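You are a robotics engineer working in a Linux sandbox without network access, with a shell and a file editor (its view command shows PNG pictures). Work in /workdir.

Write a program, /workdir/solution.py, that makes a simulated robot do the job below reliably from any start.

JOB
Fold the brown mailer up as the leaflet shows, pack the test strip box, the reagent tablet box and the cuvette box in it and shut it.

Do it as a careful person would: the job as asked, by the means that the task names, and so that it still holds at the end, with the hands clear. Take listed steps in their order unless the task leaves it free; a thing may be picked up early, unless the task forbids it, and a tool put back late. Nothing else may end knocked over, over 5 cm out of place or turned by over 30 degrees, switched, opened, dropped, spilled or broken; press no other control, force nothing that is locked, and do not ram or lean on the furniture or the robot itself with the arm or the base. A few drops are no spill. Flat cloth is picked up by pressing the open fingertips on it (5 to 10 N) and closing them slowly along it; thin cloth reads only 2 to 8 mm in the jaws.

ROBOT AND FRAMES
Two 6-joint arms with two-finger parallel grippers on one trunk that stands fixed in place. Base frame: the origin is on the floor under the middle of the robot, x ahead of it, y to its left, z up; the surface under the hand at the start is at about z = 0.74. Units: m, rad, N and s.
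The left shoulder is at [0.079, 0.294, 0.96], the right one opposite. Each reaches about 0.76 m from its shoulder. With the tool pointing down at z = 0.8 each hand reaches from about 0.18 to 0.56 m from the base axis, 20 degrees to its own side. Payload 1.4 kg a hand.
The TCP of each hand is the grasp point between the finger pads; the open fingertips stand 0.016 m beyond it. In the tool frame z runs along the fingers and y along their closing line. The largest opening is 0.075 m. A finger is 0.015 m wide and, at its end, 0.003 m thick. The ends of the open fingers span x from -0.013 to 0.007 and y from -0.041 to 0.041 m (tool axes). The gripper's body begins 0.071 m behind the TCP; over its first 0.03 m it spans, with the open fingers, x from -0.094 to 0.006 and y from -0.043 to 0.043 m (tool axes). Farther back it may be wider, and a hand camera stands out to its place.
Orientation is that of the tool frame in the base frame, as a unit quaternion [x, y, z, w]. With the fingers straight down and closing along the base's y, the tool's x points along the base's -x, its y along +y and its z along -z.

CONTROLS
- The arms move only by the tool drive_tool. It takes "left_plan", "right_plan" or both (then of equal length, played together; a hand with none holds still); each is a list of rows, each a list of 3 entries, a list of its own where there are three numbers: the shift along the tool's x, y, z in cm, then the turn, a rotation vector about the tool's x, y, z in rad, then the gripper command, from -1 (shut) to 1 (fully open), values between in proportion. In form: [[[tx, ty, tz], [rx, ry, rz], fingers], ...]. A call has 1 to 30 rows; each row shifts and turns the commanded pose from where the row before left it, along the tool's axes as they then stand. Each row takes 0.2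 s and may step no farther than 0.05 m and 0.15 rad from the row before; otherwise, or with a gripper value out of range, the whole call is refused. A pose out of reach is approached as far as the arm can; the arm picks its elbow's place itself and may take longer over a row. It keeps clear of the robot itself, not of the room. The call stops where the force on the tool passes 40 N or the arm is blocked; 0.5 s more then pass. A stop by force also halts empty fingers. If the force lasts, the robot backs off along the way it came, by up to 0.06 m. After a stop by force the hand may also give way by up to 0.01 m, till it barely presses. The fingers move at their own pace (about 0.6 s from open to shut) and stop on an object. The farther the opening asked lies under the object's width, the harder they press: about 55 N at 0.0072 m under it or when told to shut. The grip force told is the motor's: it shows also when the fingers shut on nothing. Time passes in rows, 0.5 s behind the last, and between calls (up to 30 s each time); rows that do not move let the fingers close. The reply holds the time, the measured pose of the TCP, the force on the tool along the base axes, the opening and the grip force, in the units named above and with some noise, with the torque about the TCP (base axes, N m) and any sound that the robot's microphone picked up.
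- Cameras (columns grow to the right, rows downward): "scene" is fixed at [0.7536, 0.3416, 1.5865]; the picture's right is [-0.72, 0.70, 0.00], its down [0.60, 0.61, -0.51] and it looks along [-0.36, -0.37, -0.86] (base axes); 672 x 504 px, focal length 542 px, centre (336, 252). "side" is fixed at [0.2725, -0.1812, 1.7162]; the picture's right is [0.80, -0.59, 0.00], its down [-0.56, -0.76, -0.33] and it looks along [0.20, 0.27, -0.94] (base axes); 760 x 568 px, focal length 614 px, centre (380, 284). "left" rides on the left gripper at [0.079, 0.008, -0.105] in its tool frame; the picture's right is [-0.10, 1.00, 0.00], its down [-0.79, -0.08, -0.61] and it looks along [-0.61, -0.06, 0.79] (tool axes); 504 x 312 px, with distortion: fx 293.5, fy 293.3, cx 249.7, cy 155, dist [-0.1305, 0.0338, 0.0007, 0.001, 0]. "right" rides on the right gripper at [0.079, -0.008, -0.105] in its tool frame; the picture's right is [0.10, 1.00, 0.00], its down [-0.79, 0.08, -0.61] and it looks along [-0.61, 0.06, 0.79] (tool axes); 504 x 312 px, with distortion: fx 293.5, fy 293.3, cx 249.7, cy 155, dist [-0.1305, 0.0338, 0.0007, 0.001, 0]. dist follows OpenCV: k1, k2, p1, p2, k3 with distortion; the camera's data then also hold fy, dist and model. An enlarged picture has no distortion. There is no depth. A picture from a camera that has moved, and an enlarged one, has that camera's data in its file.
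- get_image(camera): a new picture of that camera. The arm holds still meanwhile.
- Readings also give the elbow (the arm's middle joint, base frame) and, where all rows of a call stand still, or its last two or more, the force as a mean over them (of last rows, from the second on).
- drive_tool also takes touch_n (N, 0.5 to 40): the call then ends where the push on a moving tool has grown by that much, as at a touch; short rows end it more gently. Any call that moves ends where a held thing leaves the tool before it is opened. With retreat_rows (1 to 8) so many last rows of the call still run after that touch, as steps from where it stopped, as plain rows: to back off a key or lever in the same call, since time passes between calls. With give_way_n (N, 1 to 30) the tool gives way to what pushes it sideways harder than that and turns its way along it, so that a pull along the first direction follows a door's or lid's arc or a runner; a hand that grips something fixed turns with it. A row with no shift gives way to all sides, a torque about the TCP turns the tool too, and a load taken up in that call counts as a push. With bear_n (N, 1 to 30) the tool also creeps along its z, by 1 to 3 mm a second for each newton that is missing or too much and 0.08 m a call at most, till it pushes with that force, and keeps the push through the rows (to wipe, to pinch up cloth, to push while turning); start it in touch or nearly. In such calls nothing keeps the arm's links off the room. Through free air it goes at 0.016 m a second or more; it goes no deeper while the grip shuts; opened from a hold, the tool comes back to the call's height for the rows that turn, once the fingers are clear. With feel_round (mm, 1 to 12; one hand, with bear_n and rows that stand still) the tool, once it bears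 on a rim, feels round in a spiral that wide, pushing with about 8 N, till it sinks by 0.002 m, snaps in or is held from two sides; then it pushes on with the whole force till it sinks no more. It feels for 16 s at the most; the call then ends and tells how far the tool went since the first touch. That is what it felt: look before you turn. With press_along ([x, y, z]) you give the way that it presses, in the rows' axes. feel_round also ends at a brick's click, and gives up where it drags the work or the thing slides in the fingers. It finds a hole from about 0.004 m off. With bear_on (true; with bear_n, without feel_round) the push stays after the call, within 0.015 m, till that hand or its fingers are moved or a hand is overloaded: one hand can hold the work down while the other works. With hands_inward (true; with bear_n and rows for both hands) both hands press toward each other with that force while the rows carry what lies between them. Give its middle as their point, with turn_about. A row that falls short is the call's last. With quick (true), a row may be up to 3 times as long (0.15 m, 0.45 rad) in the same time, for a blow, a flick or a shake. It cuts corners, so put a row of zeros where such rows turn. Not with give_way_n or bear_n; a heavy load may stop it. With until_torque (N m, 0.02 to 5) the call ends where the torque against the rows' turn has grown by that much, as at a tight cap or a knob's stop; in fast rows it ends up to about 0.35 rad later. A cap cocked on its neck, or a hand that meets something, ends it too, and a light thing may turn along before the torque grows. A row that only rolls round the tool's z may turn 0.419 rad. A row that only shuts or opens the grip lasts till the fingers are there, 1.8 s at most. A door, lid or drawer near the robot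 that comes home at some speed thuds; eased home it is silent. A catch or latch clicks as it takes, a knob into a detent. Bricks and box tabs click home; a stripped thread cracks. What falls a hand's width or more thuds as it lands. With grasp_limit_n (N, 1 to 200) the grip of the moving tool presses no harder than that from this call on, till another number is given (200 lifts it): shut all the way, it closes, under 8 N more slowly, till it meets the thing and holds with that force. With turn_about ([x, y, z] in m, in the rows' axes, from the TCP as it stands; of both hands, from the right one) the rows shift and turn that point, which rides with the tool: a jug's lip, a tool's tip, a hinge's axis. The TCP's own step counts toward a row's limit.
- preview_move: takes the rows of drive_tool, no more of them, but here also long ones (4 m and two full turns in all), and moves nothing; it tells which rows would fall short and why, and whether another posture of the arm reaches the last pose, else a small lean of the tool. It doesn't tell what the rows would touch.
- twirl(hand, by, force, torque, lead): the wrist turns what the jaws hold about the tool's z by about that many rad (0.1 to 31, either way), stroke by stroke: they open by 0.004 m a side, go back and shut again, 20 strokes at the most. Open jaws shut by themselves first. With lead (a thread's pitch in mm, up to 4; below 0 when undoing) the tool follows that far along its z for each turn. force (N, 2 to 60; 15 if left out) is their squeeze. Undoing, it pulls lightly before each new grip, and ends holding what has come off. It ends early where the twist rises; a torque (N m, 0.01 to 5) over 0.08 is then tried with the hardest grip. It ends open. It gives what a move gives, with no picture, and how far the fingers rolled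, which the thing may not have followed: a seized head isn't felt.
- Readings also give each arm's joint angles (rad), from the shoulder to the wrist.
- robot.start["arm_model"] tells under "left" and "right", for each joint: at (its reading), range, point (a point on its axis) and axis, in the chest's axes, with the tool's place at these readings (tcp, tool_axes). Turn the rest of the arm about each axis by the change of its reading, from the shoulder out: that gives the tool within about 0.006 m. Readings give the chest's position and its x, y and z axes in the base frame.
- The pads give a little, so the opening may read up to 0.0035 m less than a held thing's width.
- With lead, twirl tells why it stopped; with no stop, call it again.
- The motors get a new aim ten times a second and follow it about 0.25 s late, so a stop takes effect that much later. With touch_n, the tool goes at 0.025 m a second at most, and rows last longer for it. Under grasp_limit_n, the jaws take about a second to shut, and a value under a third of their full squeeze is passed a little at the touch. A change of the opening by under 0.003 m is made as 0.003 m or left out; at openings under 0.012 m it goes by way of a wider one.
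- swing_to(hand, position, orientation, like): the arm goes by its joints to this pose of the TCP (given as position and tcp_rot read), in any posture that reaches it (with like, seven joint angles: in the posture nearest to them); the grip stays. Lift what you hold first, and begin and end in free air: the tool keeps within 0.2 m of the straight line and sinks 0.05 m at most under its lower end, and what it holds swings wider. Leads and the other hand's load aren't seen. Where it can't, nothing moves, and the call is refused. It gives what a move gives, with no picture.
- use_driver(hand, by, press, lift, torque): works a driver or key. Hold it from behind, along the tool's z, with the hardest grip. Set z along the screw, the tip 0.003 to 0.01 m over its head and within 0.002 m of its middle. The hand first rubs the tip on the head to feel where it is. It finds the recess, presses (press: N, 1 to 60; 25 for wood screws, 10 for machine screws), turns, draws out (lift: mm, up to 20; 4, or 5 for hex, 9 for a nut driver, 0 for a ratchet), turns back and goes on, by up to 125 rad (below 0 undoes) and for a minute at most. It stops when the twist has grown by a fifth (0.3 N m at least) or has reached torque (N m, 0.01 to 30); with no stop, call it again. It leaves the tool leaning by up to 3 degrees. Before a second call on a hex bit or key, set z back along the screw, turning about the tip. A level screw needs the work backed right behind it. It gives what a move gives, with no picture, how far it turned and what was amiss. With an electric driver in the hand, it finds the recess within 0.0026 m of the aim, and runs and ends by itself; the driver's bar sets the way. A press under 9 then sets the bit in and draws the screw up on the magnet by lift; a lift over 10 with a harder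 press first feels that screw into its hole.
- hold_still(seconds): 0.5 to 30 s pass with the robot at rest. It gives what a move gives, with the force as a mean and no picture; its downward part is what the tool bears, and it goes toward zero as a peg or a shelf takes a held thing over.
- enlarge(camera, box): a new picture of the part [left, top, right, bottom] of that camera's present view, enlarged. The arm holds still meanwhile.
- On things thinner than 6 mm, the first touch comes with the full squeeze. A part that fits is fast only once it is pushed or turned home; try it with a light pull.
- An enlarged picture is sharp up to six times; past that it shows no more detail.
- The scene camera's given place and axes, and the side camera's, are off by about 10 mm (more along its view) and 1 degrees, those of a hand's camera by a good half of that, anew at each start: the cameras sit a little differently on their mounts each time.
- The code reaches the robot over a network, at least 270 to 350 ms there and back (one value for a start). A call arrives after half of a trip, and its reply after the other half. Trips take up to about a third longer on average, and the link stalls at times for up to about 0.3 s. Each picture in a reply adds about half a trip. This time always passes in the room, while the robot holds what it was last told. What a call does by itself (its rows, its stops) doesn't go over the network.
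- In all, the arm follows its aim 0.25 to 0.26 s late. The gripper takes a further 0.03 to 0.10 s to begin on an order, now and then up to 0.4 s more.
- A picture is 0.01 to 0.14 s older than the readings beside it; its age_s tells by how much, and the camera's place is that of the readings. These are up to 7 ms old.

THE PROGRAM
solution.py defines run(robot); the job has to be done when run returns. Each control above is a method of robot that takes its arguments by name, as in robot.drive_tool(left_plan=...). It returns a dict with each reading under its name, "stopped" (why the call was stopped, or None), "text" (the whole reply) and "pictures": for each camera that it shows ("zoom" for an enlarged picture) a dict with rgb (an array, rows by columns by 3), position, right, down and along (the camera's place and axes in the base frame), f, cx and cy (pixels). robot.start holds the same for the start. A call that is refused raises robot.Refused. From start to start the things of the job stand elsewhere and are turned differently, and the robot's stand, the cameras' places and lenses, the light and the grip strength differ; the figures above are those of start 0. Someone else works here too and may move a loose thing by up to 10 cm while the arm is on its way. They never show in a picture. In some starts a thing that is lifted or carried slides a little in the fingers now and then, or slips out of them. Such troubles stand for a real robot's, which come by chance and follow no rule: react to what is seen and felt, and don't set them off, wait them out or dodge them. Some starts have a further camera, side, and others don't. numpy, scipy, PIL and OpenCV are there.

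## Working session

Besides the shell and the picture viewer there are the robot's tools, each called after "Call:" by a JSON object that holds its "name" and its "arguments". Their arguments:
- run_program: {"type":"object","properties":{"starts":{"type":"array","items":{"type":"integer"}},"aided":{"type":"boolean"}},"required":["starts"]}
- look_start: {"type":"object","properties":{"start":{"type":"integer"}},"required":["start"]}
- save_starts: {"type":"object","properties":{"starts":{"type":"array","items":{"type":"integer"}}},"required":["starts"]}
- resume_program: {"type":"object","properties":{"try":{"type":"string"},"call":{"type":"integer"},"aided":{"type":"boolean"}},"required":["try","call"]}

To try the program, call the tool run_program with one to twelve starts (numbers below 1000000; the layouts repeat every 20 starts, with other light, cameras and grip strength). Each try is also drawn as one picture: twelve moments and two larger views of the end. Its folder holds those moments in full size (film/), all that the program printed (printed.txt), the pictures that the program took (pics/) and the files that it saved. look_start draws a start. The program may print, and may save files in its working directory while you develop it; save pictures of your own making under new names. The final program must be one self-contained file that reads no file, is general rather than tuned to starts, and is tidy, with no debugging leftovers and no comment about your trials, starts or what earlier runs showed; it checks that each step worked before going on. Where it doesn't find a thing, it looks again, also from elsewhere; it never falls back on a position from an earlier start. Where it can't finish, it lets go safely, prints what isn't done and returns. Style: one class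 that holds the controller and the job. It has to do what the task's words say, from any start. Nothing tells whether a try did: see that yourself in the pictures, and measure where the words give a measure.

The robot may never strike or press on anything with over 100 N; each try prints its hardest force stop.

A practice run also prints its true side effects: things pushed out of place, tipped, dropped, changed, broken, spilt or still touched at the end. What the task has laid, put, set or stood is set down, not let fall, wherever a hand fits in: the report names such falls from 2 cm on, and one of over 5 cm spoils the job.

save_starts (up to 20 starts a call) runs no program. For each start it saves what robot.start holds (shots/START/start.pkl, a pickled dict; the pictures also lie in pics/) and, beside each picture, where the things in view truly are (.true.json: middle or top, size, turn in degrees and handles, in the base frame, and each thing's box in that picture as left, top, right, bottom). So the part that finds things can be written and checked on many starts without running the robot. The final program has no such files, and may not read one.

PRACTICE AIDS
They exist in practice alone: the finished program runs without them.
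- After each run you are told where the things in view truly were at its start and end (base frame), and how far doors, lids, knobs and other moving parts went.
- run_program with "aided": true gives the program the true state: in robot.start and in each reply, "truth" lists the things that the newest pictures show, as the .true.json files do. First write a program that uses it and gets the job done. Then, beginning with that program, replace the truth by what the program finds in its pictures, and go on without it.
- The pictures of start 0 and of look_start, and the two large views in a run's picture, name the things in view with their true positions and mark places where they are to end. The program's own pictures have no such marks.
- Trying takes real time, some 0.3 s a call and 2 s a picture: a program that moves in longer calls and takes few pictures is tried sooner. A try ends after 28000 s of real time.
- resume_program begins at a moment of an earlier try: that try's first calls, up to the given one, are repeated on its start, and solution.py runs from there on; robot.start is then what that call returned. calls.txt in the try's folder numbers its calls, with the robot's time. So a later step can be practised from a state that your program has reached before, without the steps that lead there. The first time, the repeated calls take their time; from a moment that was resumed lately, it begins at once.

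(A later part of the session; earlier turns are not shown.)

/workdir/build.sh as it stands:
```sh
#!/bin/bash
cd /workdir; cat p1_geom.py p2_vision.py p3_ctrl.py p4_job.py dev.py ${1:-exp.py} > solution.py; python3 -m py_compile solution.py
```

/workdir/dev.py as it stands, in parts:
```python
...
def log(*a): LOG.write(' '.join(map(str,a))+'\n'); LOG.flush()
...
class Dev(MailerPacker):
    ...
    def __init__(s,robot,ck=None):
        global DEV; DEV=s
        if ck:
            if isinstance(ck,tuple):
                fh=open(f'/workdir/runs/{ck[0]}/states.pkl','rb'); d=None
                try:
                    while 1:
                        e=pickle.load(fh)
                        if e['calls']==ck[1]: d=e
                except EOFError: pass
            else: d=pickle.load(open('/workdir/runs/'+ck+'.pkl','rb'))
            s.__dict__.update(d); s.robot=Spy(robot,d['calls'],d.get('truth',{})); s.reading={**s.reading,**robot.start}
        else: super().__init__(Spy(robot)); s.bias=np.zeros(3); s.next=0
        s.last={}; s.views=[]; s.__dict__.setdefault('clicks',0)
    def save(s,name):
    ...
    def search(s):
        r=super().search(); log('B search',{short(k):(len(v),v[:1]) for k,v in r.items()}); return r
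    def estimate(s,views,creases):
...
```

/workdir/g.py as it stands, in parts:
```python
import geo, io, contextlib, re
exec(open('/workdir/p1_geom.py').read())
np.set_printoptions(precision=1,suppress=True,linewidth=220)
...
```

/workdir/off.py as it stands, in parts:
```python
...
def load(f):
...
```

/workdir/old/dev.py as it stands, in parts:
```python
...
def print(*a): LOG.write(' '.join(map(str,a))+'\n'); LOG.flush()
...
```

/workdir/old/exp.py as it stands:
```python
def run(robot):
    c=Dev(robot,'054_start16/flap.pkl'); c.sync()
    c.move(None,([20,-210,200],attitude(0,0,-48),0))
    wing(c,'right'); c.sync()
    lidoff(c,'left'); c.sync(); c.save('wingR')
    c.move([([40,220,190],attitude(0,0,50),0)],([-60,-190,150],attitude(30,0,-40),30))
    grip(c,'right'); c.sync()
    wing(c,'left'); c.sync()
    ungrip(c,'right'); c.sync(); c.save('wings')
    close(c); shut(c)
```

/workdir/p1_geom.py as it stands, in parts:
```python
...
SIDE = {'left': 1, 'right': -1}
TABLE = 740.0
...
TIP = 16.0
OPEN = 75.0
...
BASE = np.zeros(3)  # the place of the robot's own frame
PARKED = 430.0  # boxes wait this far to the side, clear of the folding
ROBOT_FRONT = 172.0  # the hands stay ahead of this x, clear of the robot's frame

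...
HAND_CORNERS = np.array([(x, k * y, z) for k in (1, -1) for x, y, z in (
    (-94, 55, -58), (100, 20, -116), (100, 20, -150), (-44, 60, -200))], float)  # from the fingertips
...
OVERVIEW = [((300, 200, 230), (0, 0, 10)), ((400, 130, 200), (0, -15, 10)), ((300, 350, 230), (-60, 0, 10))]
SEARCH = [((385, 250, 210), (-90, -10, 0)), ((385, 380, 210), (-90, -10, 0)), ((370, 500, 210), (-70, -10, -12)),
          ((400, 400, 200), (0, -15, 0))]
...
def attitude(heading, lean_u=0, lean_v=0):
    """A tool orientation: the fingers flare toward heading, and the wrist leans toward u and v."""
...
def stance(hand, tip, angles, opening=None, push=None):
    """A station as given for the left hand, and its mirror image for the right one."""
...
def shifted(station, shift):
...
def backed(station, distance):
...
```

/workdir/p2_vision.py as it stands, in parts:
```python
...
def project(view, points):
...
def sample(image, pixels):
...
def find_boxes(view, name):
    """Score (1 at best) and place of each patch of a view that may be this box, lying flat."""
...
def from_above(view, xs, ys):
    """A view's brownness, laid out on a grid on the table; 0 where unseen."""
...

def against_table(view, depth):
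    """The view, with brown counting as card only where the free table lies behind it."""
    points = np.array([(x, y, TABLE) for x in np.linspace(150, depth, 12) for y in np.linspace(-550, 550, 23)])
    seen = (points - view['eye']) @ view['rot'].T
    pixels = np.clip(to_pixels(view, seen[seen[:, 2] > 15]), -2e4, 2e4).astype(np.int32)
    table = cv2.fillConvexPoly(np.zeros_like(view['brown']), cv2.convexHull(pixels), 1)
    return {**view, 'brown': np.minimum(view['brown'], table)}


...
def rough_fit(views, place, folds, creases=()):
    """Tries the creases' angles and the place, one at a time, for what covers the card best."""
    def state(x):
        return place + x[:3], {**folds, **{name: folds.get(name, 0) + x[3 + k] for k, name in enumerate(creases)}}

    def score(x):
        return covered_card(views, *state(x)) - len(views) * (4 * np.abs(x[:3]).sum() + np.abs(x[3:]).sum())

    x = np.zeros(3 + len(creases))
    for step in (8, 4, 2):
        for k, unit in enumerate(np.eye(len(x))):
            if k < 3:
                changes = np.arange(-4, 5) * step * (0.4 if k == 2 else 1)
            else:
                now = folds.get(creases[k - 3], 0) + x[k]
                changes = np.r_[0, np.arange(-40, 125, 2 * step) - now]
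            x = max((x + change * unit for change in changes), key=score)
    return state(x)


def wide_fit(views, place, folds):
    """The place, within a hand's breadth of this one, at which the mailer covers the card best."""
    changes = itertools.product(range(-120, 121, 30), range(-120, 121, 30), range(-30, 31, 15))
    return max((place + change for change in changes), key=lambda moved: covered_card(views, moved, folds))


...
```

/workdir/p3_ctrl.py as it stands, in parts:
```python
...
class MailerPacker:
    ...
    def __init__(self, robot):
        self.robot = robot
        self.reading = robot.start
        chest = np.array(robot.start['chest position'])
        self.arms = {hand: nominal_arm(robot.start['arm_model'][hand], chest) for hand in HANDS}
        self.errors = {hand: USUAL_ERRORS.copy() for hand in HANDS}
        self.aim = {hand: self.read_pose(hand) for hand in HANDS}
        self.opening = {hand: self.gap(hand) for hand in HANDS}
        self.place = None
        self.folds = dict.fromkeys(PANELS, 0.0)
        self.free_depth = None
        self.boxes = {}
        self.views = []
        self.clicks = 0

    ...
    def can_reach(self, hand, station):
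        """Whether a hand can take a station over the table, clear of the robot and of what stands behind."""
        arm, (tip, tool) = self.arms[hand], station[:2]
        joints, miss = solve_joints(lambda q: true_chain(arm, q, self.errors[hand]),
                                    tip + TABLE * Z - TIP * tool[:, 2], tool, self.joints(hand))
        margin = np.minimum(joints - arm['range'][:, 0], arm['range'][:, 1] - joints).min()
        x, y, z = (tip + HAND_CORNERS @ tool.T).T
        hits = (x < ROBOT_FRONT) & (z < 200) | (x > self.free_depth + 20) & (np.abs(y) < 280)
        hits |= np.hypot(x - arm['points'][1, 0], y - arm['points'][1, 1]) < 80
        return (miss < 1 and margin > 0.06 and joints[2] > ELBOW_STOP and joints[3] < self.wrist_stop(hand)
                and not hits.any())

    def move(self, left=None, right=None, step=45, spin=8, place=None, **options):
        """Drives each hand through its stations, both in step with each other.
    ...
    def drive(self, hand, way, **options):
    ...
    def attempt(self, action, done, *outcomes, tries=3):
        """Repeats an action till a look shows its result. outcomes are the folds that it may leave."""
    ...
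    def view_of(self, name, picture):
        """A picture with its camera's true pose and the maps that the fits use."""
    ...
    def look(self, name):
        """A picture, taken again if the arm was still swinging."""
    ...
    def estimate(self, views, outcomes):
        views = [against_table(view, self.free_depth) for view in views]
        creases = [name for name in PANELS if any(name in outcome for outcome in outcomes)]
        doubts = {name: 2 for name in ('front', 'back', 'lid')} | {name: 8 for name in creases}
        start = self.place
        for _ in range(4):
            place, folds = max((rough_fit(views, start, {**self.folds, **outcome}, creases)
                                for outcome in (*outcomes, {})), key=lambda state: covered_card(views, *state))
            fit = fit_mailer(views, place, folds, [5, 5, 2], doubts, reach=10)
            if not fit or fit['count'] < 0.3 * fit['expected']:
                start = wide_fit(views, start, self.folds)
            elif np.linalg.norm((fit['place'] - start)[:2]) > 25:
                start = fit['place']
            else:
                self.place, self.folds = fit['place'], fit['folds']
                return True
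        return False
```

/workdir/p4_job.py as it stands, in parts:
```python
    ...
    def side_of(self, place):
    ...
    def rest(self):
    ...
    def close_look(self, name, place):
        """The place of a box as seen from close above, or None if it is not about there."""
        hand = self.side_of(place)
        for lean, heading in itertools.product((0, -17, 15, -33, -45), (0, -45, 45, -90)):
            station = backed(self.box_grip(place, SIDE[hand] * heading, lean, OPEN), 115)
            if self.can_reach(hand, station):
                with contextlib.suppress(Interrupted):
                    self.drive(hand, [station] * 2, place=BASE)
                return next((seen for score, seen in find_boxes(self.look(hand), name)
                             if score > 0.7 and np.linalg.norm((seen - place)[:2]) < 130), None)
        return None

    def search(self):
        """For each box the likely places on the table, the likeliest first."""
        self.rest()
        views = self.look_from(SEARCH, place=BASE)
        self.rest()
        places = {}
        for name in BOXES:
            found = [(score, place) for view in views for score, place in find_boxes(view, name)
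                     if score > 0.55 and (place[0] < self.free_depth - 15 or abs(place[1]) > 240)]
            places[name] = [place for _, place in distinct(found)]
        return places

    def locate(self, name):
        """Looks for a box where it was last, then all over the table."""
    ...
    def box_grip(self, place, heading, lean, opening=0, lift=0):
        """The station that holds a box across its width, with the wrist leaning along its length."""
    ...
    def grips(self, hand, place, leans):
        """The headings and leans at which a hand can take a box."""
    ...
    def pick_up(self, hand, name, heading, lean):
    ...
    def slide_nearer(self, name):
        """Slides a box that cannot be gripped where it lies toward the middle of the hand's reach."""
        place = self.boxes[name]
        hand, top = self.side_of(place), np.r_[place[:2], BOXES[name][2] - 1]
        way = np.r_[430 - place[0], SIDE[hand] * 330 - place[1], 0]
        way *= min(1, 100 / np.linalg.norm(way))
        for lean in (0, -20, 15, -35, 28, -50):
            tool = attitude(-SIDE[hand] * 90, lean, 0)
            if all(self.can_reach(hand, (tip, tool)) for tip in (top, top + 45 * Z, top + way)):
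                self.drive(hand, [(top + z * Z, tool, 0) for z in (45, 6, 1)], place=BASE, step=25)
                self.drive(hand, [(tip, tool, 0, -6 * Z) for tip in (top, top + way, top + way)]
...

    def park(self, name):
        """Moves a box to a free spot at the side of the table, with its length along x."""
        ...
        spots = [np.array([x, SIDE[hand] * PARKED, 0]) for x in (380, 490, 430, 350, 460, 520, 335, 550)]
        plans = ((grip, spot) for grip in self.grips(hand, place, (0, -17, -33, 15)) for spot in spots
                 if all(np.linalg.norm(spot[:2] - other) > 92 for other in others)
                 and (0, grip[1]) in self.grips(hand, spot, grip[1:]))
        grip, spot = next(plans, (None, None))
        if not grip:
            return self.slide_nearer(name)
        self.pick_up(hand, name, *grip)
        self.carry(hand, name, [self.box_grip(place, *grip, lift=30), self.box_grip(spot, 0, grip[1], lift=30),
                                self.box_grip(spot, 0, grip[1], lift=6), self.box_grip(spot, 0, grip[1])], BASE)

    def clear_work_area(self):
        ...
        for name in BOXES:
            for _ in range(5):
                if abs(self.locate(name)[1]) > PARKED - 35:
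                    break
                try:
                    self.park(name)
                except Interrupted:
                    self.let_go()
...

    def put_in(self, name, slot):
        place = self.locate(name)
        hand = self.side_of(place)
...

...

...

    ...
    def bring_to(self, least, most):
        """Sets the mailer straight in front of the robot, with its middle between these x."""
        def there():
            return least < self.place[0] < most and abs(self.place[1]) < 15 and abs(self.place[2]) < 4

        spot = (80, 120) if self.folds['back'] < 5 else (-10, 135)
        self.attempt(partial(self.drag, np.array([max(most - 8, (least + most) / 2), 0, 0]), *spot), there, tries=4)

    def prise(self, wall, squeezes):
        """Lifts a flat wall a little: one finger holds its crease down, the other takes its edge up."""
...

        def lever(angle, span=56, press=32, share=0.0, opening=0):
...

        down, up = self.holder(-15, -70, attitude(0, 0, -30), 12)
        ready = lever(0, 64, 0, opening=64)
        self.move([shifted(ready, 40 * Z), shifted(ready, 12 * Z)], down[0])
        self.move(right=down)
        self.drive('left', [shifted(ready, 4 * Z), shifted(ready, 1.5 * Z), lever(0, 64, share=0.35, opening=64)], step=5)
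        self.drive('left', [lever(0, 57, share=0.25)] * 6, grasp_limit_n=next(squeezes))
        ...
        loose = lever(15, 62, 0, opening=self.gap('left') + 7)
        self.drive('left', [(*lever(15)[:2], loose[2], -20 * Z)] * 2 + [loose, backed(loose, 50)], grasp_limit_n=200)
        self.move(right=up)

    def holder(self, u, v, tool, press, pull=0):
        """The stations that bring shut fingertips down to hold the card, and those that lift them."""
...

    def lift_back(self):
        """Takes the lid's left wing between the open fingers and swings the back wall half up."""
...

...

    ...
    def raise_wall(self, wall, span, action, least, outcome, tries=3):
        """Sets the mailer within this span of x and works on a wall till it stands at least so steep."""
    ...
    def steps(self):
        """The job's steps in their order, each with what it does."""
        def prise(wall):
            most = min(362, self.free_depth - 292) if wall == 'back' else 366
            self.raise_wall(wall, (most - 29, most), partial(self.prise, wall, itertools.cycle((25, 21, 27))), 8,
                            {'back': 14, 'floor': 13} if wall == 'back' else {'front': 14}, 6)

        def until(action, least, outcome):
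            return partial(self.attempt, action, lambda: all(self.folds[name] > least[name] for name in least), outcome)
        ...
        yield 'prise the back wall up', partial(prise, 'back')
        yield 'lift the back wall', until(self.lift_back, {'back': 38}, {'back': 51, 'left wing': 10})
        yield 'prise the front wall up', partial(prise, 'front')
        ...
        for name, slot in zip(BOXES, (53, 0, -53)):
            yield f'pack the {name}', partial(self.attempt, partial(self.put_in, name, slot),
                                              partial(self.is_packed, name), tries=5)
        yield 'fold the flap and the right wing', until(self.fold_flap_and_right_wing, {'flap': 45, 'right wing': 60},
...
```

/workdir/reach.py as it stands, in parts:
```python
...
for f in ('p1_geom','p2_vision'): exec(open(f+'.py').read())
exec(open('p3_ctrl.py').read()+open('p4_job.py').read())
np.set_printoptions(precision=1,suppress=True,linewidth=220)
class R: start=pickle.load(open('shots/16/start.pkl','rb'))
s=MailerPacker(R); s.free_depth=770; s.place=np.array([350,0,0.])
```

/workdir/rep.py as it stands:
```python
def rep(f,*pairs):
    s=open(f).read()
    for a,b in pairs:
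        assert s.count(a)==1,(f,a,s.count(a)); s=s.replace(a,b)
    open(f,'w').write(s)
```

```bash
cd /workdir && cp p1_geom.py p2_vision.py p3_ctrl.py p4_job.py old/ && python3 - <<'E'
from rep import rep
rep('p1_geom.py',
("((370, 500, 210), (-70, -10, -12)),","((340, 360, 210), (60, -10, 0)),"))
rep('p2_vision.py',
("""def against_table(view, depth):""",'''def free_sides(views):
    """The y at which the table ends on the right and on the left; a wall may stand there."""
    xs, ys = np.arange(340, 520, 8.0), np.arange(-800, 800, 4.0)
    table = ys[np.any([from_above(view, xs, ys) < -0.5 for view in views], 0).mean(0) > 0.4]
    return table.min(initial=-SURE_WIDTH), table.max(initial=SURE_WIDTH)


def against_table(view, depth):'''),
("""                now = folds.get(creases[k - 3], 0) + x[k]
                changes = np.r_[0, np.arange(-40, 125, 2 * step) - now]""",
"""                name = creases[k - 3]
                angles = np.arange(-40 if name.endswith(('ear', 'wing')) else 0, 125, 2 * step)
                changes = np.r_[0, angles - folds.get(name, 0) - x[k]]"""),
("range(-120, 121, 30), range(-30, 31, 15))","range(-120, 121, 30), range(-60, 61, 15))"))
rep('p1_geom.py',
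("ROBOT_FRONT = 172.0","SURE_WIDTH = 500.0  # the hands stay within this y till they have seen more of the table\nROBOT_FRONT = 172.0"))
rep('p3_ctrl.py',
("        self.free_depth = None\n","        self.free_depth = None\n        self.free_sides = -SURE_WIDTH, SURE_WIDTH\n"),
("clear of the robot and of what stands behind.","clear of the robot and of what stands around."),
("        hits |= np.hypot(","        hits |= (y < self.free_sides[0] - 5) | (y > self.free_sides[1] + 5)\n        hits |= np.hypot("),
("""                self.place, self.folds = fit['place'], fit['folds']
""","""                self.place, self.folds = fit['place'], fit['folds']
                self.folds['floor'] *= self.folds['back'] < 28  # a raised lid no longer weighs the blank over
"""))
rep('p4_job.py',
('''        hand = self.side_of(place)
        for lean, heading in itertools.product((0, -17, 15, -33, -45), (0, -45, 45, -90)):
            station = backed(self.box_grip(place, SIDE[hand] * heading, lean, OPEN), 115)
            if self.can_reach(hand, station):
                with contextlib.suppress(Interrupted):
                    self.drive(hand, [station] * 2, place=BASE)
                return next((seen for score, seen in find_boxes(self.look(hand), name)
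                             if score > 0.7 and np.linalg.norm((seen - place)[:2]) < 130), None)
        return None
''','''        hand, used = self.side_of(place), 0
        for least in (0.85, 0.78, 0.7):
            stations = (backed(self.box_grip(place, SIDE[hand] * heading, lean, OPEN), 115)
                        for lean in (-17, 0, -33, 15, -45) for heading in (0, -45, 45, -90))
            for station in list(itertools.islice(filter(partial(self.can_reach, hand), stations), used + 1))[-1:]:
                with contextlib.suppress(Interrupted):
                    self.drive(hand, [station] * 2, place=BASE)
            score, seen = next(((score, seen) for score, seen in find_boxes(self.look(hand), name)
                                if score > 0.6 and np.linalg.norm((seen - place)[:2]) < 130), (0, place))
            in_middle = np.linalg.norm((seen - place)[:2]) < 25
            if in_middle and score > least:
                return seen
            place, used = seen, used + in_middle
        return None
'''),
("""        self.rest()
        places = {}
""","""        self.rest()
        self.free_sides, places = free_sides(views), {}
"""),
('''        for lean in (0, -20, 15, -35, 28, -50):
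            tool = attitude(-SIDE[hand] * 90, lean, 0)
''','''        for heading, lean in itertools.product((-90, 0), (0, -20, 15, -35, 28, -50)):
            tool = attitude(SIDE[hand] * heading, lean, 0)
'''),
("    def park(self, name):","    def park(self, name, tried=0):"),
("        plans = ((grip, spot) for grip in self.grips(hand, place, (0, -17, -33, 15)) for spot in spots\n",
 "        leans = np.roll((-17, 0, -33, 15), -(tried // 2))\n        plans = ((grip, spot) for grip in self.grips(hand, place, leans) for spot in spots\n"),
("""            for _ in range(5):
                if abs(self.locate(name)[1]) > PARKED - 35:
                    break
                try:
                    self.park(name)
""","""            for tried in range(7):
                if abs(self.locate(name)[1]) > PARKED - 35:
                    break
                try:
                    self.park(name, tried)
"""),
("""    def put_in(self, name, slot):
""","""    def put_in(self, name, slot, tries):
"""),
("""        if not grip:
            return self.park(name)
        self.pick_up(hand, name, *grip)
        rot,""","""        if next(tries) == 3 or not grip:
            return self.park(name)
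        self.pick_up(hand, name, *grip)
        rot,"""),
("partial(self.put_in, name, slot),\n                                              partial(self.is_packed, name), tries=5)",
 "partial(self.put_in, name, slot, itertools.count()),\n                                              partial(self.is_packed, name), tries=6)"),
('''        def there():
            return least < self.place[0] < most and abs(self.place[1]) < 15 and abs(self.place[2]) < 4

        spot = (80, 120) if self.folds['back'] < 5 else (-10, 135)
        self.attempt(partial(self.drag, np.array([max(most - 8, (least + most) / 2), 0, 0]), *spot), there, tries=4)
''','''        def there():
            (x, y, yaw), slack = self.place, next(slacks)
            return least - slack < x < most + slack and abs(y) < 15 + slack and abs(yaw) < 4.5 + slack

        slacks, spot = iter((0, 0, 1, 2, 4, 6)), (80, 120) if self.folds['back'] < 5 else (-10, 135)
        self.attempt(partial(self.drag, np.array([max(most - 8, (least + most) / 2), 0, 0]), *spot), there, tries=5)
'''),
("down, up = self.holder(-15, -70, attitude(0, 0, -30), 12)","down, up = self.holder(0, 0, attitude(0, 0, -38), 24)"),
("""        self.move(right=down)
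        self.drive('left', [shifted(ready, 4 * Z)""","""        self.move(right=down[:-1])
        self.drive('left', [shifted(ready, 4 * Z)"""),
("""        self.drive('left', [(*lever(15)[:2], loose[2], -20 * Z)] * 2 + [loose, backed(loose, 50)], grasp_limit_n=200)
""","""        self.move([(*lever(15)[:2], loose[2], -20 * Z)] * 2 + [loose], down[-1], grasp_limit_n=200)
        self.drive('left', [backed(loose, distance) for distance in (6, 12, 18, 25, 50)])  # it may stick in the slit
"""),
("""        self.move(right=up)
        self.folds['floor'] = 0
""","""        self.move(right=up)
"""),
('''        def prise(wall):
            most = min(362, self.free_depth - 292) if wall == 'back' else 366
''','''        def farthest():
            return min(362, self.free_depth - 292)

        def prise(wall):
            most = farthest() if wall == 'back' else 366
'''),
('''        def until(action, least''','''        def lift_back():
            self.raise_wall('back', (farthest() - 37, farthest() + 8), self.lift_back, 40,
                            {'back': 51, 'floor': 0, 'left wing': 10})

        def until(action, least'''),
("until(self.lift_back, {'back': 38}, {'back': 51, 'left wing': 10})","lift_back"),
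)
rep('dev.py',("s.__dict__.setdefault('clicks',0)","s.__dict__.setdefault('clicks',0); s.__dict__.setdefault('free_sides',(-550,550))"),
("log('B search',","log('B search',s.free_sides,"))
E
cat > t5.py <<'E'
exec(open('reach.py').read()); 
from off import load,sheet
d=load('runs/076_start72/far_042_007.pkl'); v0=d['views'][0]
hid=v0['hidden']
xs,ys=np.arange(140,760,10.),np.arange(100,680,10.)
cov=np.zeros((len(xs),len(ys)),int); hand='left'
for n,post in enumerate(SEARCH):
    st=stance(hand,*post); print(post,s.can_reach(hand,st),s.can_reach('right',stance('right',*post)),(st[0]+HAND_CORNERS@st[1].T)[:,1].max().round())
    tip,tool=st[:2]; tcp=tip+TABLE*Z-TIP*tool[:,2]
    pic=R.start['pictures']['left']; vv=s.view_of('left',pic); v={**vv,'rot':vv['mount'][0]@tool.T,'eye':tcp+tool@vv['mount'][1]}
    ok=np.ones_like(cov,bool); free=1-vv['hidden']
    for dx in (-32,0,32):
        for dy in (-32,0,32):
            if dx and dy: continue
            P=np.stack([*np.meshgrid(xs+dx,ys+dy,indexing='ij'),np.full((len(xs),len(ys)),TABLE+15)],-1)
            ok&=sample(free,project(v,P.reshape(-1,3)).reshape(len(xs),len(ys),2))>0
    cov+=ok*2**n
print('     '+''.join(f'{y:<10.0f}' for y in ys[::10]))
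for x,r in list(zip(xs,cov))[::3]: print(f'{x:4.0f}',''.join('.123456789abcdef'[c] for c in r))
E
python3 t5.py
```

```text
((385, 250, 210), (-90, -10, 0)) True True 350.0
((385, 380, 210), (-90, -10, 0)) True True 480.0
((340, 360, 210), (60, -10, 0)) True True 469.0
((400, 400, 200), (0, -15, 0)) True True 460.0
     100       200       300       400       500       600       
 140 1111111112222222222222....................................
 170 111111111113332222222222222...............................
 200 11111111111113333332222222222222.....444444444444.........
 230 ..11111111111113332222222222222....44444444444444444444444
 260 .....11111111111112222222222222..4444444444444444444444444
 290 .......1111111111...2222222222..44444444444444444.........
 320 22.......11111111.....222222224444444444..................
 350 3222223333333311...22222222264444444......................
 380 3333333333333333222222222266644444444444..................
 410 333333333333333222222222666644444444444444444.............
 440 33333bbbbbbbbbbaaaaaaee6666644444444444444444444444444....
 470 33bbbbbbbbbbbbbaaaaeeeeeeeeecccccccccccccccccccccccccccc44
 500 aa89999999999988aeeeeeeeeeecccccccccccccccccccccccccccccc4
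 530 888888899999998ccccceeeeeeecccc8888ccccccccccccccccccccccc
 560 888899999999ddcc4666eeeeeeec8888888888cc444ccccccccccccccc
 590 9999999999ddff666666666eeeecc8888888...8.44444cccccccccccc
 620 999999999bf77666666666eeeecccc8888888.......444ccccccccccc
 650 999999933337766666666eeeeecccc8888888..........444cccccccc
 680 999933333333766666666eeeeeccccc8888888............444ccccc
 710 93333333333336666666eeeeeecccccc8888888..............444cc
 740 3333333332222226666eeecccccccccc8888888.................44
```

```bash
cd /workdir && sed -i "s/^cov=np.zeros/SEARCH=eval(sys.argv[1])\ncov=np.zeros/; s/^from off import load,sheet/from off import load,sheet,sys/; s/'.123456789abcdef'\[c\]/'.12345'[bin(c).count('1')]/" t5.py && python3 t5.py "[((385, 250, 210), (-90, -10, 0)), ((385, 400, 210), (-90, -10, 0)), ((330, 340, 220), (70, -10, 0)), ((400, 400, 200), (0, -15, 0)), ((300, 430, 220), (0, 8, 0))]"
```

```text
((385, 250, 210), (-90, -10, 0)) True True 350.0
((385, 400, 210), (-90, -10, 0)) True True 500.0
((330, 340, 220), (70, -10, 0)) True True 447.0
((400, 400, 200), (0, -15, 0)) True True 460.0
((300, 430, 220), (0, 8, 0)) True True 490.0
     100       200       300       400       500       600       
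 140 111111111..1111111111111..................................
 170 11111111111112111111111111111...111111111111111111111.....
 200 111111111111111222211111111111122211111111111111111111....
 230 ..1111111111111112111111111111222111111111111111..........
 260 .....12222222222221121111111122221111111111...............
 290 .....11222222222211111222222333322222211111111111111111111
 320 1112111112222222211111112223333322111111111111111111111111
 350 222222333333333311111211233333322222211111..11111111111111
 380 3333333333333333222111113223333222222211121111122211111111
 410 3333333333333331111111122223332222222221111111111222222222
 440 3333344444433332222223322233332222222221111111111111122222
 470 3344444333333332222233333444443333333333222222222222222222
 500 3333222222222211113333333444433322223333222222222222222221
 530 1111111222222211122222334444422222222222322222222222222222
 560 11112222222222121112333444444322222222221..112222222222222
 590 222222222222222222222224444443332111...1......111222222222
 620 2222222222223222222222444444332221111..........11111122222
 650 3332222112223222222224433333222222111.............11111112
 680 33321122222221222222233333332222222111...............11111
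 710 322222222222211222223333333322222222111.................11
 740 222222222111111112233333222222222222211...................
```

```bash
cd /workdir && python3 - <<'E'
from rep import rep
import re
s=open('p1_geom.py').read()
a=s.index('SEARCH = ');b=s.index('WATCH = ')
s=s[:a]+"""SEARCH = [((385, 250, 210), (-90, -10, 0)), ((385, 395, 210), (-90, -10, 0)), ((400, 400, 200), (0, -15, 0)),
          ((300, 430, 220), (0, 8, 0)), ((330, 340, 220), (70, -10, 0))]
"""+s[b:]
open('p1_geom.py','w').write(s)
E
printf 'def run(robot):\n    Dev(robot).go()\n' > exp.py; ./build.sh; python3 -c "
import ast;ast.parse(open('solution.py').read())"; python3 -m pyflakes solution.py 2>/dev/null | head
```

```text
(no output)
```

Call:
{"name": "run_program", "arguments": {"starts": [74,76,77,78,62,66,67,70,73,79,69,52], "aided": true}}

```text
start 74: the program ran to its end; ended at 1000 s after 538 calls; force stops 1, the hardest at 40 N; side effects: none; picture: runs/079_start74/film.png
truly, at the start (base frame, m): brown mailer middle [0.413, -0.045, 0.741], turned -88.0 degrees; test strip box middle [0.427, 0.297, 0.748], turned -49.0 degrees; brown mailer inside top [0.417, -0.045, 0.743], turned -88.0 degrees; reagent tablet box middle [0.573, 0.173, 0.749], turned 158.0 degrees; cuvette box middle [0.584, -0.242, 0.748], turned 28.0 degrees; brown mailer front wall middle [0.329, -0.048, 0.741], turned to 0.0 degrees (shut 90.0, open 0.0); brown mailer right front ear middle [0.334, -0.166, 0.741], turned to -0.0 degrees (shut 90.0, open 0.0); brown mailer right outer wall middle [0.417, -0.174, 0.741], turned to -0.0 degrees (shut 90.0, open 0.0); brown mailer right wall top middle [0.419, -0.208, 0.741], turned to 0.0 degrees (shut 90.0, open 0.0); brown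 mailer left front ear middle [0.326, 0.071, 0.741], turned to -0.0 degrees (shut 90.0, open 0.0); brown mailer right inner wall middle [0.42, -0.241, 0.741], turned to 0.0 degrees (shut 90.0, open 0.0); brown mailer back wall middle [0.498, -0.042, 0.741], turned to -0.0 degrees (shut 90.0, open 0.0); brown mailer right back ear middle [0.5, -0.161, 0.741], turned to 0.0 degrees (shut 90.0, open 0.0); brown mailer left inner wall middle [0.406, 0.151, 0.741], turned to 0.0 degrees (shut 90.0, open 0.0); brown mailer left wall top middle [0.407, 0.118, 0.741], turned to 0.0 degrees (shut 90.0, open 0.0); brown mailer left outer wall middle [0.409, 0.084, 0.741], turned to -0.0 degrees (shut 90.0, open 0.0)
truly, at the end (base frame, m): brown mailer middle [0.379, 0.012, 0.741], turned -92.0 degrees; test strip box middle [0.385, 0.068, 0.751], turned -93.0 degrees; brown mailer inside top [0.383, 0.012, 0.743], turned -92.0 degrees; reagent tablet box middle [0.386, 0.013, 0.752], turned 88.0 degrees; cuvette box middle [0.378, -0.044, 0.751], turned 88.0 degrees; brown mailer left wall top middle [0.382, 0.107, 0.803], turned to 80.5 degrees (shut 90.0, open 0.0); brown mailer right wall top middle [0.376, -0.083, 0.803], turned to 81.5 degrees (shut 90.0, open 0.0); brown mailer left front ear middle [0.351, 0.108, 0.771], turned to 89.5 degrees (shut 90.0, open 0.0); brown mailer right front ear middle [0.345, -0.082, 0.771], turned to 89.5 degrees (shut 90.0, open 0.0); brown mailer left outer wall middle [0.382, 0.111, 0.772], turned to 89.6 degrees (shut 90.0, open 0.0); brown mailer right outer wall middle [0.376, -0.086, 0.772], turned to 89.6 degrees (shut 90.0, open 0.0); brown mailer left inner wall middle [0.382, 0.104, 0.774], turned to 98.7 degrees (shut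 90.0, open 0.0); brown mailer right inner wall middle [0.376, -0.079, 0.774], turned to 97.8 degrees (shut 90.0, open 0.0); brown mailer left lid wing middle [0.383, 0.098, 0.778], turned to 94.0 degrees (shut 90.0, open 0.0); brown mailer right lid wing middle [0.377, -0.075, 0.778], turned to 90.1 degrees (shut 90.0, open 0.0); brown mailer left back ear middle [0.412, 0.106, 0.77], turned to 89.5 degrees (shut 90.0, open 0.0)
truly, parts that move: brown mailer front wall turns from 90 (shut) to 0 (open) degrees: 0 at the start, 0 to 147.2 on the way, 89.2 at the end; brown mailer right front ear turns from 90 (shut) to 0 (open) degrees: -0 at the start, -28.4 to 151.3 on the way, 89.5 at the end; brown mailer right outer wall turns from 90 (shut) to 0 (open) degrees: -0 at the start, -0.1 to 90.4 on the way, 89.6 at the end; brown mailer right wall top turns from 90 (shut) to 0 (open) degrees: 0 at the start, 0 to 98 on the way, 81.5 at the end; brown mailer left front ear turns from 90 (shut) to 0 (open) degrees: -0 at the start, -28.4 to 154.1 on the way, 89.5 at the end; brown mailer right inner wall turns from 90 (shut) to 0 (open) degrees: 0 at the start, 0 to 109.5 on the way, 97.8 at the end; brown mailer back wall turns from 90 (shut) to 0 (open) degrees: -0 at the start, -0 to 148.3 on the way, 91.2 at the end; brown mailer right back ear turns from 90 (shut) to 0 (open) degrees: 0 at the start, -27.8 to 151.6 on the way, 89.5 at the end

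start 76: the program ran to its end; ended at 1116 s after 608 calls; force stops 0; side effects: none; picture: runs/079_start76/film.png
truly, at the start (base frame, m): brown mailer middle [0.356, 0.009, 0.741], turned -85.0 degrees; test strip box middle [0.516, 0.378, 0.748], turned 173.0 degrees; brown mailer inside top [0.36, 0.009, 0.743], turned -85.0 degrees; reagent tablet box middle [0.301, 0.295, 0.749], turned -110.0 degrees; cuvette box middle [0.278, -0.244, 0.748], turned -64.0 degrees; brown mailer right outer wall middle [0.367, -0.119, 0.741], turned to -0.0 degrees (shut 90.0, open 0.0); brown mailer right front ear middle [0.284, -0.117, 0.741], turned to -0.0 degrees (shut 90.0, open 0.0); brown mailer right wall top middle [0.37, -0.153, 0.741], turned to 0.0 degrees (shut 90.0, open 0.0); brown mailer right inner wall middle [0.373, -0.186, 0.741], turned to 0.0 degrees (shut 90.0, open 0.0); brown mailer front wall middle [0.272, 0.001, 0.741], turned to 0.0 degrees (shut 90.0, open 0.0); brown mailer left inner wall middle [0.338, 0.204, 0.741], turned to 0.0 degrees (shut 90.0, open 0.0); brown mailer right back ear middle [0.449, -0.102, 0.741], turned to 0.0 degrees (shut 90.0, open 0.0); brown mailer left wall top middle [0.341, 0.171, 0.741], turned to 0.0 degrees (shut 90.0, open 0.0); brown mailer left outer wall middle [0.344, 0.138, 0.741], turned to -0.0 degrees (shut 90.0, open 0.0); brown mailer back wall middle [0.44, 0.017, 0.741], turned to -0.0 degrees (shut 90.0, open 0.0); brown mailer left front ear middle [0.262, 0.12, 0.741], turned to -0.0 degrees (shut 90.0, open 0.0)
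truly, at the end (base frame, m): brown mailer middle [0.387, 0.005, 0.741], turned -89.0 degrees; test strip box middle [0.395, 0.057, 0.751], turned 97.0 degrees; brown mailer inside top [0.391, 0.005, 0.743], turned -89.0 degrees; reagent tablet box middle [0.398, 0.002, 0.752], turned -82.0 degrees; cuvette box middle [0.396, -0.057, 0.751], turned -78.0 degrees; brown mailer left wall top middle [0.386, 0.1, 0.803], turned to 81.0 degrees (shut 90.0, open 0.0); brown mailer right wall top middle [0.388, -0.091, 0.803], turned to 80.4 degrees (shut 90.0, open 0.0); brown mailer left lid wing middle [0.383, 0.091, 0.79], turned to 92.1 degrees (shut 90.0, open 0.0); brown mailer right lid wing middle [0.385, -0.082, 0.79], turned to 90.0 degrees (shut 90.0, open 0.0); brown mailer left outer wall middle [0.386, 0.103, 0.772], turned to 89.6 degrees (shut 90.0, open 0.0); brown mailer right front ear middle [0.358, -0.091, 0.771], turned to 89.5 degrees (shut 90.0, open 0.0); brown mailer right outer wall middle [0.388, -0.094, 0.772], turned to 89.6 degrees (shut 90.0, open 0.0); brown mailer left front ear middle [0.355, 0.099, 0.771], turned to 89.5 degrees (shut 90.0, open 0.0); brown mailer left inner wall middle [0.386, 0.096, 0.774], turned to 98.2 degrees (shut 90.0, open 0.0); brown mailer right inner wall middle [0.388, -0.087, 0.774], turned to 98.9 degrees (shut 90.0, open 0.0); brown mailer left back ear middle [0.416, 0.1, 0.77], turned to 89.5 degrees (shut 90.0, open 0.0)
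truly, parts that move: brown mailer right outer wall turns from 90 (shut) to 0 (open) degrees: -0 at the start, -0.1 to 90.4 on the way, 89.6 at the end; brown mailer right front ear turns from 90 (shut) to 0 (open) degrees: -0 at the start, -37.7 to 153.9 on the way, 89.5 at the end; brown mailer right wall top turns from 90 (shut) to 0 (open) degrees: 0 at the start, 0 to 98.1 on the way, 80.4 at the end; brown mailer right inner wall turns from 90 (shut) to 0 (open) degrees: 0 at the start, 0 to 109.9 on the way, 98.9 at the end; brown mailer front wall turns from 90 (shut) to 0 (open) degrees: 0 at the start, 0 to 149.3 on the way, 89.3 at the end; brown mailer left inner wall turns from 90 (shut) to 0 (open) degrees: 0 at the start, 0 to 108.6 on the way, 98.2 at the end; brown mailer right back ear turns from 90 (shut) to 0 (open) degrees: 0 at the start, -27.6 to 144.8 on the way, 89.5 at the end; brown mailer left wall top turns from 90 (shut) to 0 (open) degrees: 0 at the start, 0 to 94.8 on the way, 81 at the end

start 77: the program ran to its end; ended at 1006 s after 541 calls; force stops 0; side effects: none; picture: runs/079_start77/film.png
truly, at the start (base frame, m): brown mailer middle [0.303, -0.005, 0.741], turned -70.0 degrees; test strip box middle [0.501, 0.252, 0.748], turned -65.0 degrees; brown mailer inside top [0.307, -0.003, 0.743], turned -70.0 degrees; reagent tablet box middle [0.558, 0.377, 0.749], turned -92.0 degrees; cuvette box middle [0.498, -0.223, 0.748], turned 17.0 degrees; brown mailer right outer wall middle [0.348, -0.126, 0.741], turned to -0.0 degrees (shut 90.0, open 0.0); brown mailer right wall top middle [0.36, -0.157, 0.741], turned to 0.0 degrees (shut 90.0, open 0.0); brown mailer right front ear middle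 [0.267, -0.145, 0.741], turned to -0.0 degrees (shut 90.0, open 0.0); brown mailer right back ear middle [0.422, -0.087, 0.741], turned to 0.0 degrees (shut 90.0, open 0.0); brown mailer front wall middle [0.224, -0.034, 0.741], turned to 0.0 degrees (shut 90.0, open 0.0); brown mailer back wall middle [0.382, 0.025, 0.741], turned to -0.0 degrees (shut 90.0, open 0.0); brown mailer right inner wall middle [0.372, -0.189, 0.741], turned to 0.0 degrees (shut 90.0, open 0.0); brown mailer right lid wing middle [0.499, -0.049, 0.741], turned to 0.0 degrees (shut 90.0, open 0.0); brown mailer lid middle [0.46, 0.054, 0.741], turned to -0.0 degrees (shut 90.0, open 0.0); brown mailer left outer wall middle [0.258, 0.116, 0.741], turned to -0.0 degrees (shut 90.0, open 0.0); brown mailer left front ear middle [0.184, 0.077, 0.741], turned to -0.0 degrees (shut 90.0, open 0.0)
truly, at the end (base frame, m): brown mailer middle [0.395, 0.009, 0.741], turned -90.0 degrees; test strip box middle [0.402, 0.067, 0.751], turned -91.0 degrees; brown mailer inside top [0.399, 0.009, 0.743], turned -90.0 degrees; reagent tablet box middle [0.4, 0.011, 0.752], turned -90.0 degrees; cuvette box middle [0.395, -0.047, 0.751], turned 86.0 degrees; brown mailer right wall top middle [0.395, -0.086, 0.803], turned to 81.4 degrees (shut 90.0, open 0.0); brown mailer left wall top middle [0.394, 0.105, 0.803], turned to 80.8 degrees (shut 90.0, open 0.0); brown mailer right front ear middle [0.365, -0.086, 0.771], turned to 89.5 degrees (shut 90.0, open 0.0); brown mailer left front ear middle [0.363, 0.104, 0.771], turned to 89.5 degrees (shut 90.0, open 0.0); brown mailer right outer wall middle [0.395, -0.089, 0.772], turned to 89.6 degrees (shut 90.0, open 0.0); brown mailer left outer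 wall middle [0.394, 0.108, 0.772], turned to 89.6 degrees (shut 90.0, open 0.0); brown mailer right inner wall middle [0.395, -0.082, 0.774], turned to 97.8 degrees (shut 90.0, open 0.0); brown mailer right lid wing middle [0.396, -0.077, 0.778], turned to 90.3 degrees (shut 90.0, open 0.0); brown mailer left inner wall middle [0.394, 0.101, 0.774], turned to 98.4 degrees (shut 90.0, open 0.0); brown mailer left lid wing middle [0.395, 0.096, 0.778], turned to 92.2 degrees (shut 90.0, open 0.0); brown mailer left back ear middle [0.423, 0.105, 0.77], turned to 89.5 degrees (shut 90.0, open 0.0)
truly, parts that move: brown mailer right outer wall turns from 90 (shut) to 0 (open) degrees: -0 at the start, -0.1 to 90.4 on the way, 89.6 at the end; brown mailer right wall top turns from 90 (shut) to 0 (open) degrees: 0 at the start, 0 to 98 on the way, 81.4 at the end; brown mailer right front ear turns from 90 (shut) to 0 (open) degrees: -0 at the start, -27.9 to 154.7 on the way, 89.5 at the end; brown mailer right back ear turns from 90 (shut) to 0 (open) degrees: 0 at the start, -27.8 to 148.9 on the way, 89.5 at the end; brown mailer front wall turns from 90 (shut) to 0 (open) degrees: 0 at the start, 0 to 146.4 on the way, 89.2 at the end; brown mailer back wall turns from 90 (shut) to 0 (open) degrees: -0 at the start, -0 to 148.3 on the way, 91.2 at the end; brown mailer right inner wall turns from 90 (shut) to 0 (open) degrees: 0 at the start, 0 to 110.3 on the way, 97.8 at the end; brown mailer right lid wing turns from 90 (shut) to 0 (open) degrees: 0 at the start, 0 to 154.2 on the way, 90.3 at the end

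start 78: the program ran to its end; ended at 1015 s after 540 calls; force stops 0; side effects: none; picture: runs/079_start78/film.png
truly, at the start (base frame, m): brown mailer middle [0.349, 0.052, 0.741], turned -103.0 degrees; test strip box middle [0.512, 0.268, 0.748], turned -148.0 degrees; brown mailer inside top [0.353, 0.052, 0.743], turned -103.0 degrees; reagent tablet box middle [0.366, 0.361, 0.749], turned -2.0 degrees; cuvette box middle [0.485, -0.301, 0.748], turned -29.0 degrees; brown mailer right front ear middle [0.242, -0.045, 0.741], turned to -0.0 degrees (shut 90.0, open 0.0); brown mailer right outer wall middle [0.321, -0.074, 0.741], turned to -0.0 degrees (shut 90.0, open 0.0); brown mailer right wall top middle [0.313, -0.107, 0.741], turned to 0.0 degrees (shut 90.0, open 0.0); brown mailer front wall middle [0.266, 0.071, 0.741], turned to 0.0 degrees (shut 90.0, open 0.0); brown mailer right inner wall middle [0.306, -0.139, 0.741], turned to 0.0 degrees (shut 90.0, open 0.0); brown mailer right back ear middle [0.404, -0.082, 0.741], turned to 0.0 degrees (shut 90.0, open 0.0); brown mailer back wall middle [0.431, 0.034, 0.741], turned to -0.0 degrees (shut 90.0, open 0.0); brown mailer left front ear middle [0.293, 0.186, 0.741], turned to -0.0 degrees (shut 90.0, open 0.0); brown mailer right lid wing middle [0.489, -0.091, 0.741], turned to 0.0 degrees (shut 90.0, open 0.0); brown mailer left outer wall middle [0.377, 0.178, 0.741], turned to -0.0 degrees (shut 90.0, open 0.0); brown mailer lid middle [0.512, 0.016, 0.741], turned to -0.0 degrees (shut 90.0, open 0.0)
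truly, at the end (base frame, m): brown mailer middle [0.383, 0.009, 0.741], turned -91.0 degrees; test strip box middle [0.388, 0.065, 0.751], turned -91.0 degrees; brown mailer inside top [0.387, 0.009, 0.743], turned -91.0 degrees; reagent tablet box middle [0.388, 0.009, 0.752], turned -92.0 degrees; cuvette box middle [0.383, -0.046, 0.751], turned -91.0 degrees; brown mailer left wall top middle [0.384, 0.104, 0.803], turned to 80.4 degrees (shut 90.0, open 0.0); brown mailer right wall top middle [0.382, -0.086, 0.803], turned to 80.4 degrees (shut 90.0, open 0.0); brown mailer left front ear middle [0.353, 0.104, 0.771], turned to 89.5 degrees (shut 90.0, open 0.0); brown mailer right front ear middle [0.351, -0.086, 0.771], turned to 89.5 degrees (shut 90.0, open 0.0); brown mailer left outer wall middle [0.384, 0.107, 0.772], turned to 89.6 degrees (shut 90.0, open 0.0); brown mailer right outer wall middle [0.382, -0.09, 0.772], turned to 89.6 degrees (shut 90.0, open 0.0); brown mailer left inner wall middle [0.384, 0.1, 0.774], turned to 98.9 degrees (shut 90.0, open 0.0); brown mailer left lid wing middle [0.385, 0.095, 0.778], turned to 93.4 degrees (shut 90.0, open 0.0); brown mailer right inner wall middle [0.382, -0.082, 0.774], turned to 98.9 degrees (shut 90.0, open 0.0); brown mailer right lid wing middle [0.383, -0.078, 0.778], turned to 89.0 degrees (shut 90.0, open 0.0); brown mailer left back ear middle [0.413, 0.104, 0.77], turned to 89.5 degrees (shut 90.0, open 0.0)
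truly, parts that move: brown mailer right front ear turns from 90 (shut) to 0 (open) degrees: -0 at the start, -23.8 to 155.1 on the way, 89.5 at the end; brown mailer right outer wall turns from 90 (shut) to 0 (open) degrees: -0 at the start, -0.1 to 90.4 on the way, 89.6 at the end; brown mailer right wall top turns from 90 (shut) to 0 (open) degrees: 0 at the start, 0 to 98.1 on the way, 80.4 at the end; brown mailer front wall turns from 90 (shut) to 0 (open) degrees: 0 at the start, 0 to 145 on the way, 89.2 at the end; brown mailer right inner wall turns from 90 (shut) to 0 (open) degrees: 0 at the start, 0 to 106.8 on the way, 98.9 at the end; brown mailer right back ear turns from 90 (shut) to 0 (open) degrees: 0 at the start, -27.8 to 144.7 on the way, 89.5 at the end; brown mailer back wall turns from 90 (shut) to 0 (open) degrees: -0 at the start, -0 to 148.2 on the way, 91.2 at the end; brown mailer left front ear turns from 90 (shut) to 0 (open) degrees: -0 at the start, -23.8 to 154.2 on the way, 89.5 at the end

start 62: the program ran to its end; ended at 312 s after 186 calls; force stops 0; side effects: none; picture: runs/079_start62/film.png
truly, at the start (base frame, m): brown mailer middle [0.39, 0.005, 0.741], turned -73.0 degrees; test strip box middle [0.538, 0.283, 0.748], turned 91.0 degrees; brown mailer inside top [0.394, 0.006, 0.743], turned -73.0 degrees; reagent tablet box middle [0.669, 0.327, 0.749], turned -153.0 degrees; cuvette box middle [0.361, -0.331, 0.748], turned -63.0 degrees; brown mailer right front ear middle [0.346, -0.133, 0.741], turned to -0.0 degrees (shut 90.0, open 0.0); brown mailer front wall middle [0.31, -0.02, 0.741], turned to -0.0 degrees (shut 90.0, open 0.0); brown mailer right outer wall middle [0.429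, -0.119, 0.741], turned to -0.0 degrees (shut 90.0, open 0.0); brown mailer right wall top middle [0.439, -0.151, 0.741], turned to 0.0 degrees (shut 90.0, open 0.0); brown mailer right inner wall middle [0.448, -0.183, 0.741], turned to 0.0 degrees (shut 90.0, open 0.0); brown mailer right back ear middle [0.505, -0.084, 0.741], turned to 0.0 degrees (shut 90.0, open 0.0); brown mailer left front ear middle [0.276, 0.093, 0.741], turned to -0.0 degrees (shut 90.0, open 0.0); brown mailer back wall middle [0.471, 0.03, 0.741], turned to -0.0 degrees (shut 90.0, open 0.0); brown mailer left outer wall middle [0.352, 0.128, 0.741], turned to -0.0 degrees (shut 90.0, open 0.0); brown mailer left wall top middle [0.342, 0.16, 0.741], turned to 0.0 degrees (shut 90.0, open 0.0); brown mailer left back ear middle [0.435, 0.143, 0.741], turned to 0.0 degrees (shut 90.0, open 0.0)
truly, at the end (base frame, m): brown mailer middle [0.408, 0.123, 0.774], turned -47.0 degrees; test strip box middle [0.378, 0.435, 0.748], turned 91.0 degrees; brown mailer inside top [0.411, 0.126, 0.773], turned -47.0 degrees; reagent tablet box middle [0.486, 0.434, 0.749], turned -90.0 degrees; cuvette box middle [0.383, -0.426, 0.748], turned -89.0 degrees; brown mailer left lid wing middle [0.448, 0.31, 0.747], turned to 13.8 degrees (shut 90.0, open 0.0); brown mailer left inner wall middle [0.274, 0.266, 0.774], turned to -0.2 degrees (shut 90.0, open 0.0); brown mailer left wall top middle [0.296, 0.242, 0.774], turned to 0.4 degrees (shut 90.0, open 0.0); brown mailer left back ear middle [0.38, 0.26, 0.742], turned to 0.6 degrees (shut 90.0, open 0.0); brown mailer left outer wall middle [0.319, 0.217, 0.774], turned to 0.0 degrees (shut 90.0, open 0.0); brown mailer left front ear middle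 [0.279, 0.164, 0.825], turned to -17.1 degrees (shut 90.0, open 0.0); brown mailer lid middle [0.522, 0.231, 0.742], turned to -0.5 degrees (shut 90.0, open 0.0); brown mailer tuck flap middle [0.58, 0.285, 0.742], turned to -0.0 degrees (shut 90.0, open 0.0); brown mailer back wall middle [0.462, 0.174, 0.742], turned to 36.4 degrees (shut 90.0, open 0.0); brown mailer front wall middle [0.363, 0.081, 0.83], turned to 16.9 degrees (shut 90.0, open 0.0); brown mailer right lid wing middle [0.597, 0.151, 0.743], turned to 1.3 degrees (shut 90.0, open 0.0)
truly, parts that move: brown mailer right front ear turns from 90 (shut) to 0 (open) degrees: -0 at the start, -1.4 to 9.7 on the way, -1.4 at the end; brown mailer front wall turns from 90 (shut) to 0 (open) degrees: -0 at the start, -0.1 to 36.1 on the way, 16.9 at the end; brown mailer right outer wall turns from 90 (shut) to 0 (open) degrees: -0 at the start, -0.1 to 10.6 on the way, 0.6 at the end; brown mailer right wall top turns from 90 (shut) to 0 (open) degrees: 0 at the start, 0 to 1.2 on the way, 1.2 at the end; brown mailer right inner wall turns from 90 (shut) to 0 (open) degrees: 0 at the start, 0 to 1 on the way, 1 at the end; brown mailer right back ear turns from 90 (shut) to 0 (open) degrees: 0 at the start, -0.1 to 9.2 on the way, 1.6 at the end; brown mailer left front ear turns from 90 (shut) to 0 (open) degrees: -0 at the start, -17.1 to 0.2 on the way, -17.1 at the end; brown mailer back wall turns from 90 (shut) to 0 (open) degrees: -0 at the start, -0 to 96.1 on the way, 36.4 at the end

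start 66: the program ran to its end; ended at 1062 s after 562 calls; force stops 0; side effects: none; picture: runs/079_start66/film.png
truly, at the start (base frame, m): brown mailer middle [0.312, 0.096, 0.741], turned -75.0 degrees; test strip box middle [0.389, 0.403, 0.748], turned 85.0 degrees; brown mailer inside top [0.316, 0.097, 0.743], turned -75.0 degrees; reagent tablet box middle [0.25, 0.408, 0.749], turned -113.0 degrees; cuvette box middle [0.303, -0.199, 0.748], turned 109.0 degrees; brown mailer right front ear middle [0.262, -0.04, 0.741], turned to -0.0 degrees (shut 90.0, open 0.0); brown mailer front wall middle [0.231, 0.074, 0.741], turned to 0.0 degrees (shut 90.0, open 0.0); brown mailer right outer wall middle [0.345, -0.029, 0.741], turned to -0.0 degrees (shut 90.0, open 0.0); brown mailer right wall top middle [0.354, -0.062, 0.741], turned to 0.0 degrees (shut 90.0, open 0.0); brown mailer right inner wall middle [0.362, -0.094, 0.741], turned to 0.0 degrees (shut 90.0, open 0.0); brown mailer left inner wall middle [0.262, 0.285, 0.741], turned to 0.0 degrees (shut 90.0, open 0.0); brown mailer right back ear middle [0.423, 0.002, 0.741], turned to 0.0 degrees (shut 90.0, open 0.0); brown mailer back wall middle [0.394, 0.117, 0.741], turned to -0.0 degrees (shut 90.0, open 0.0); brown mailer left wall top middle [0.27, 0.253, 0.741], turned to 0.0 degrees (shut 90.0, open 0.0); brown mailer left outer wall middle [0.279, 0.22, 0.741], turned to -0.0 degrees (shut 90.0, open 0.0); brown mailer left back ear middle [0.362, 0.232, 0.741], turned to 0.0 degrees (shut 90.0, open 0.0)
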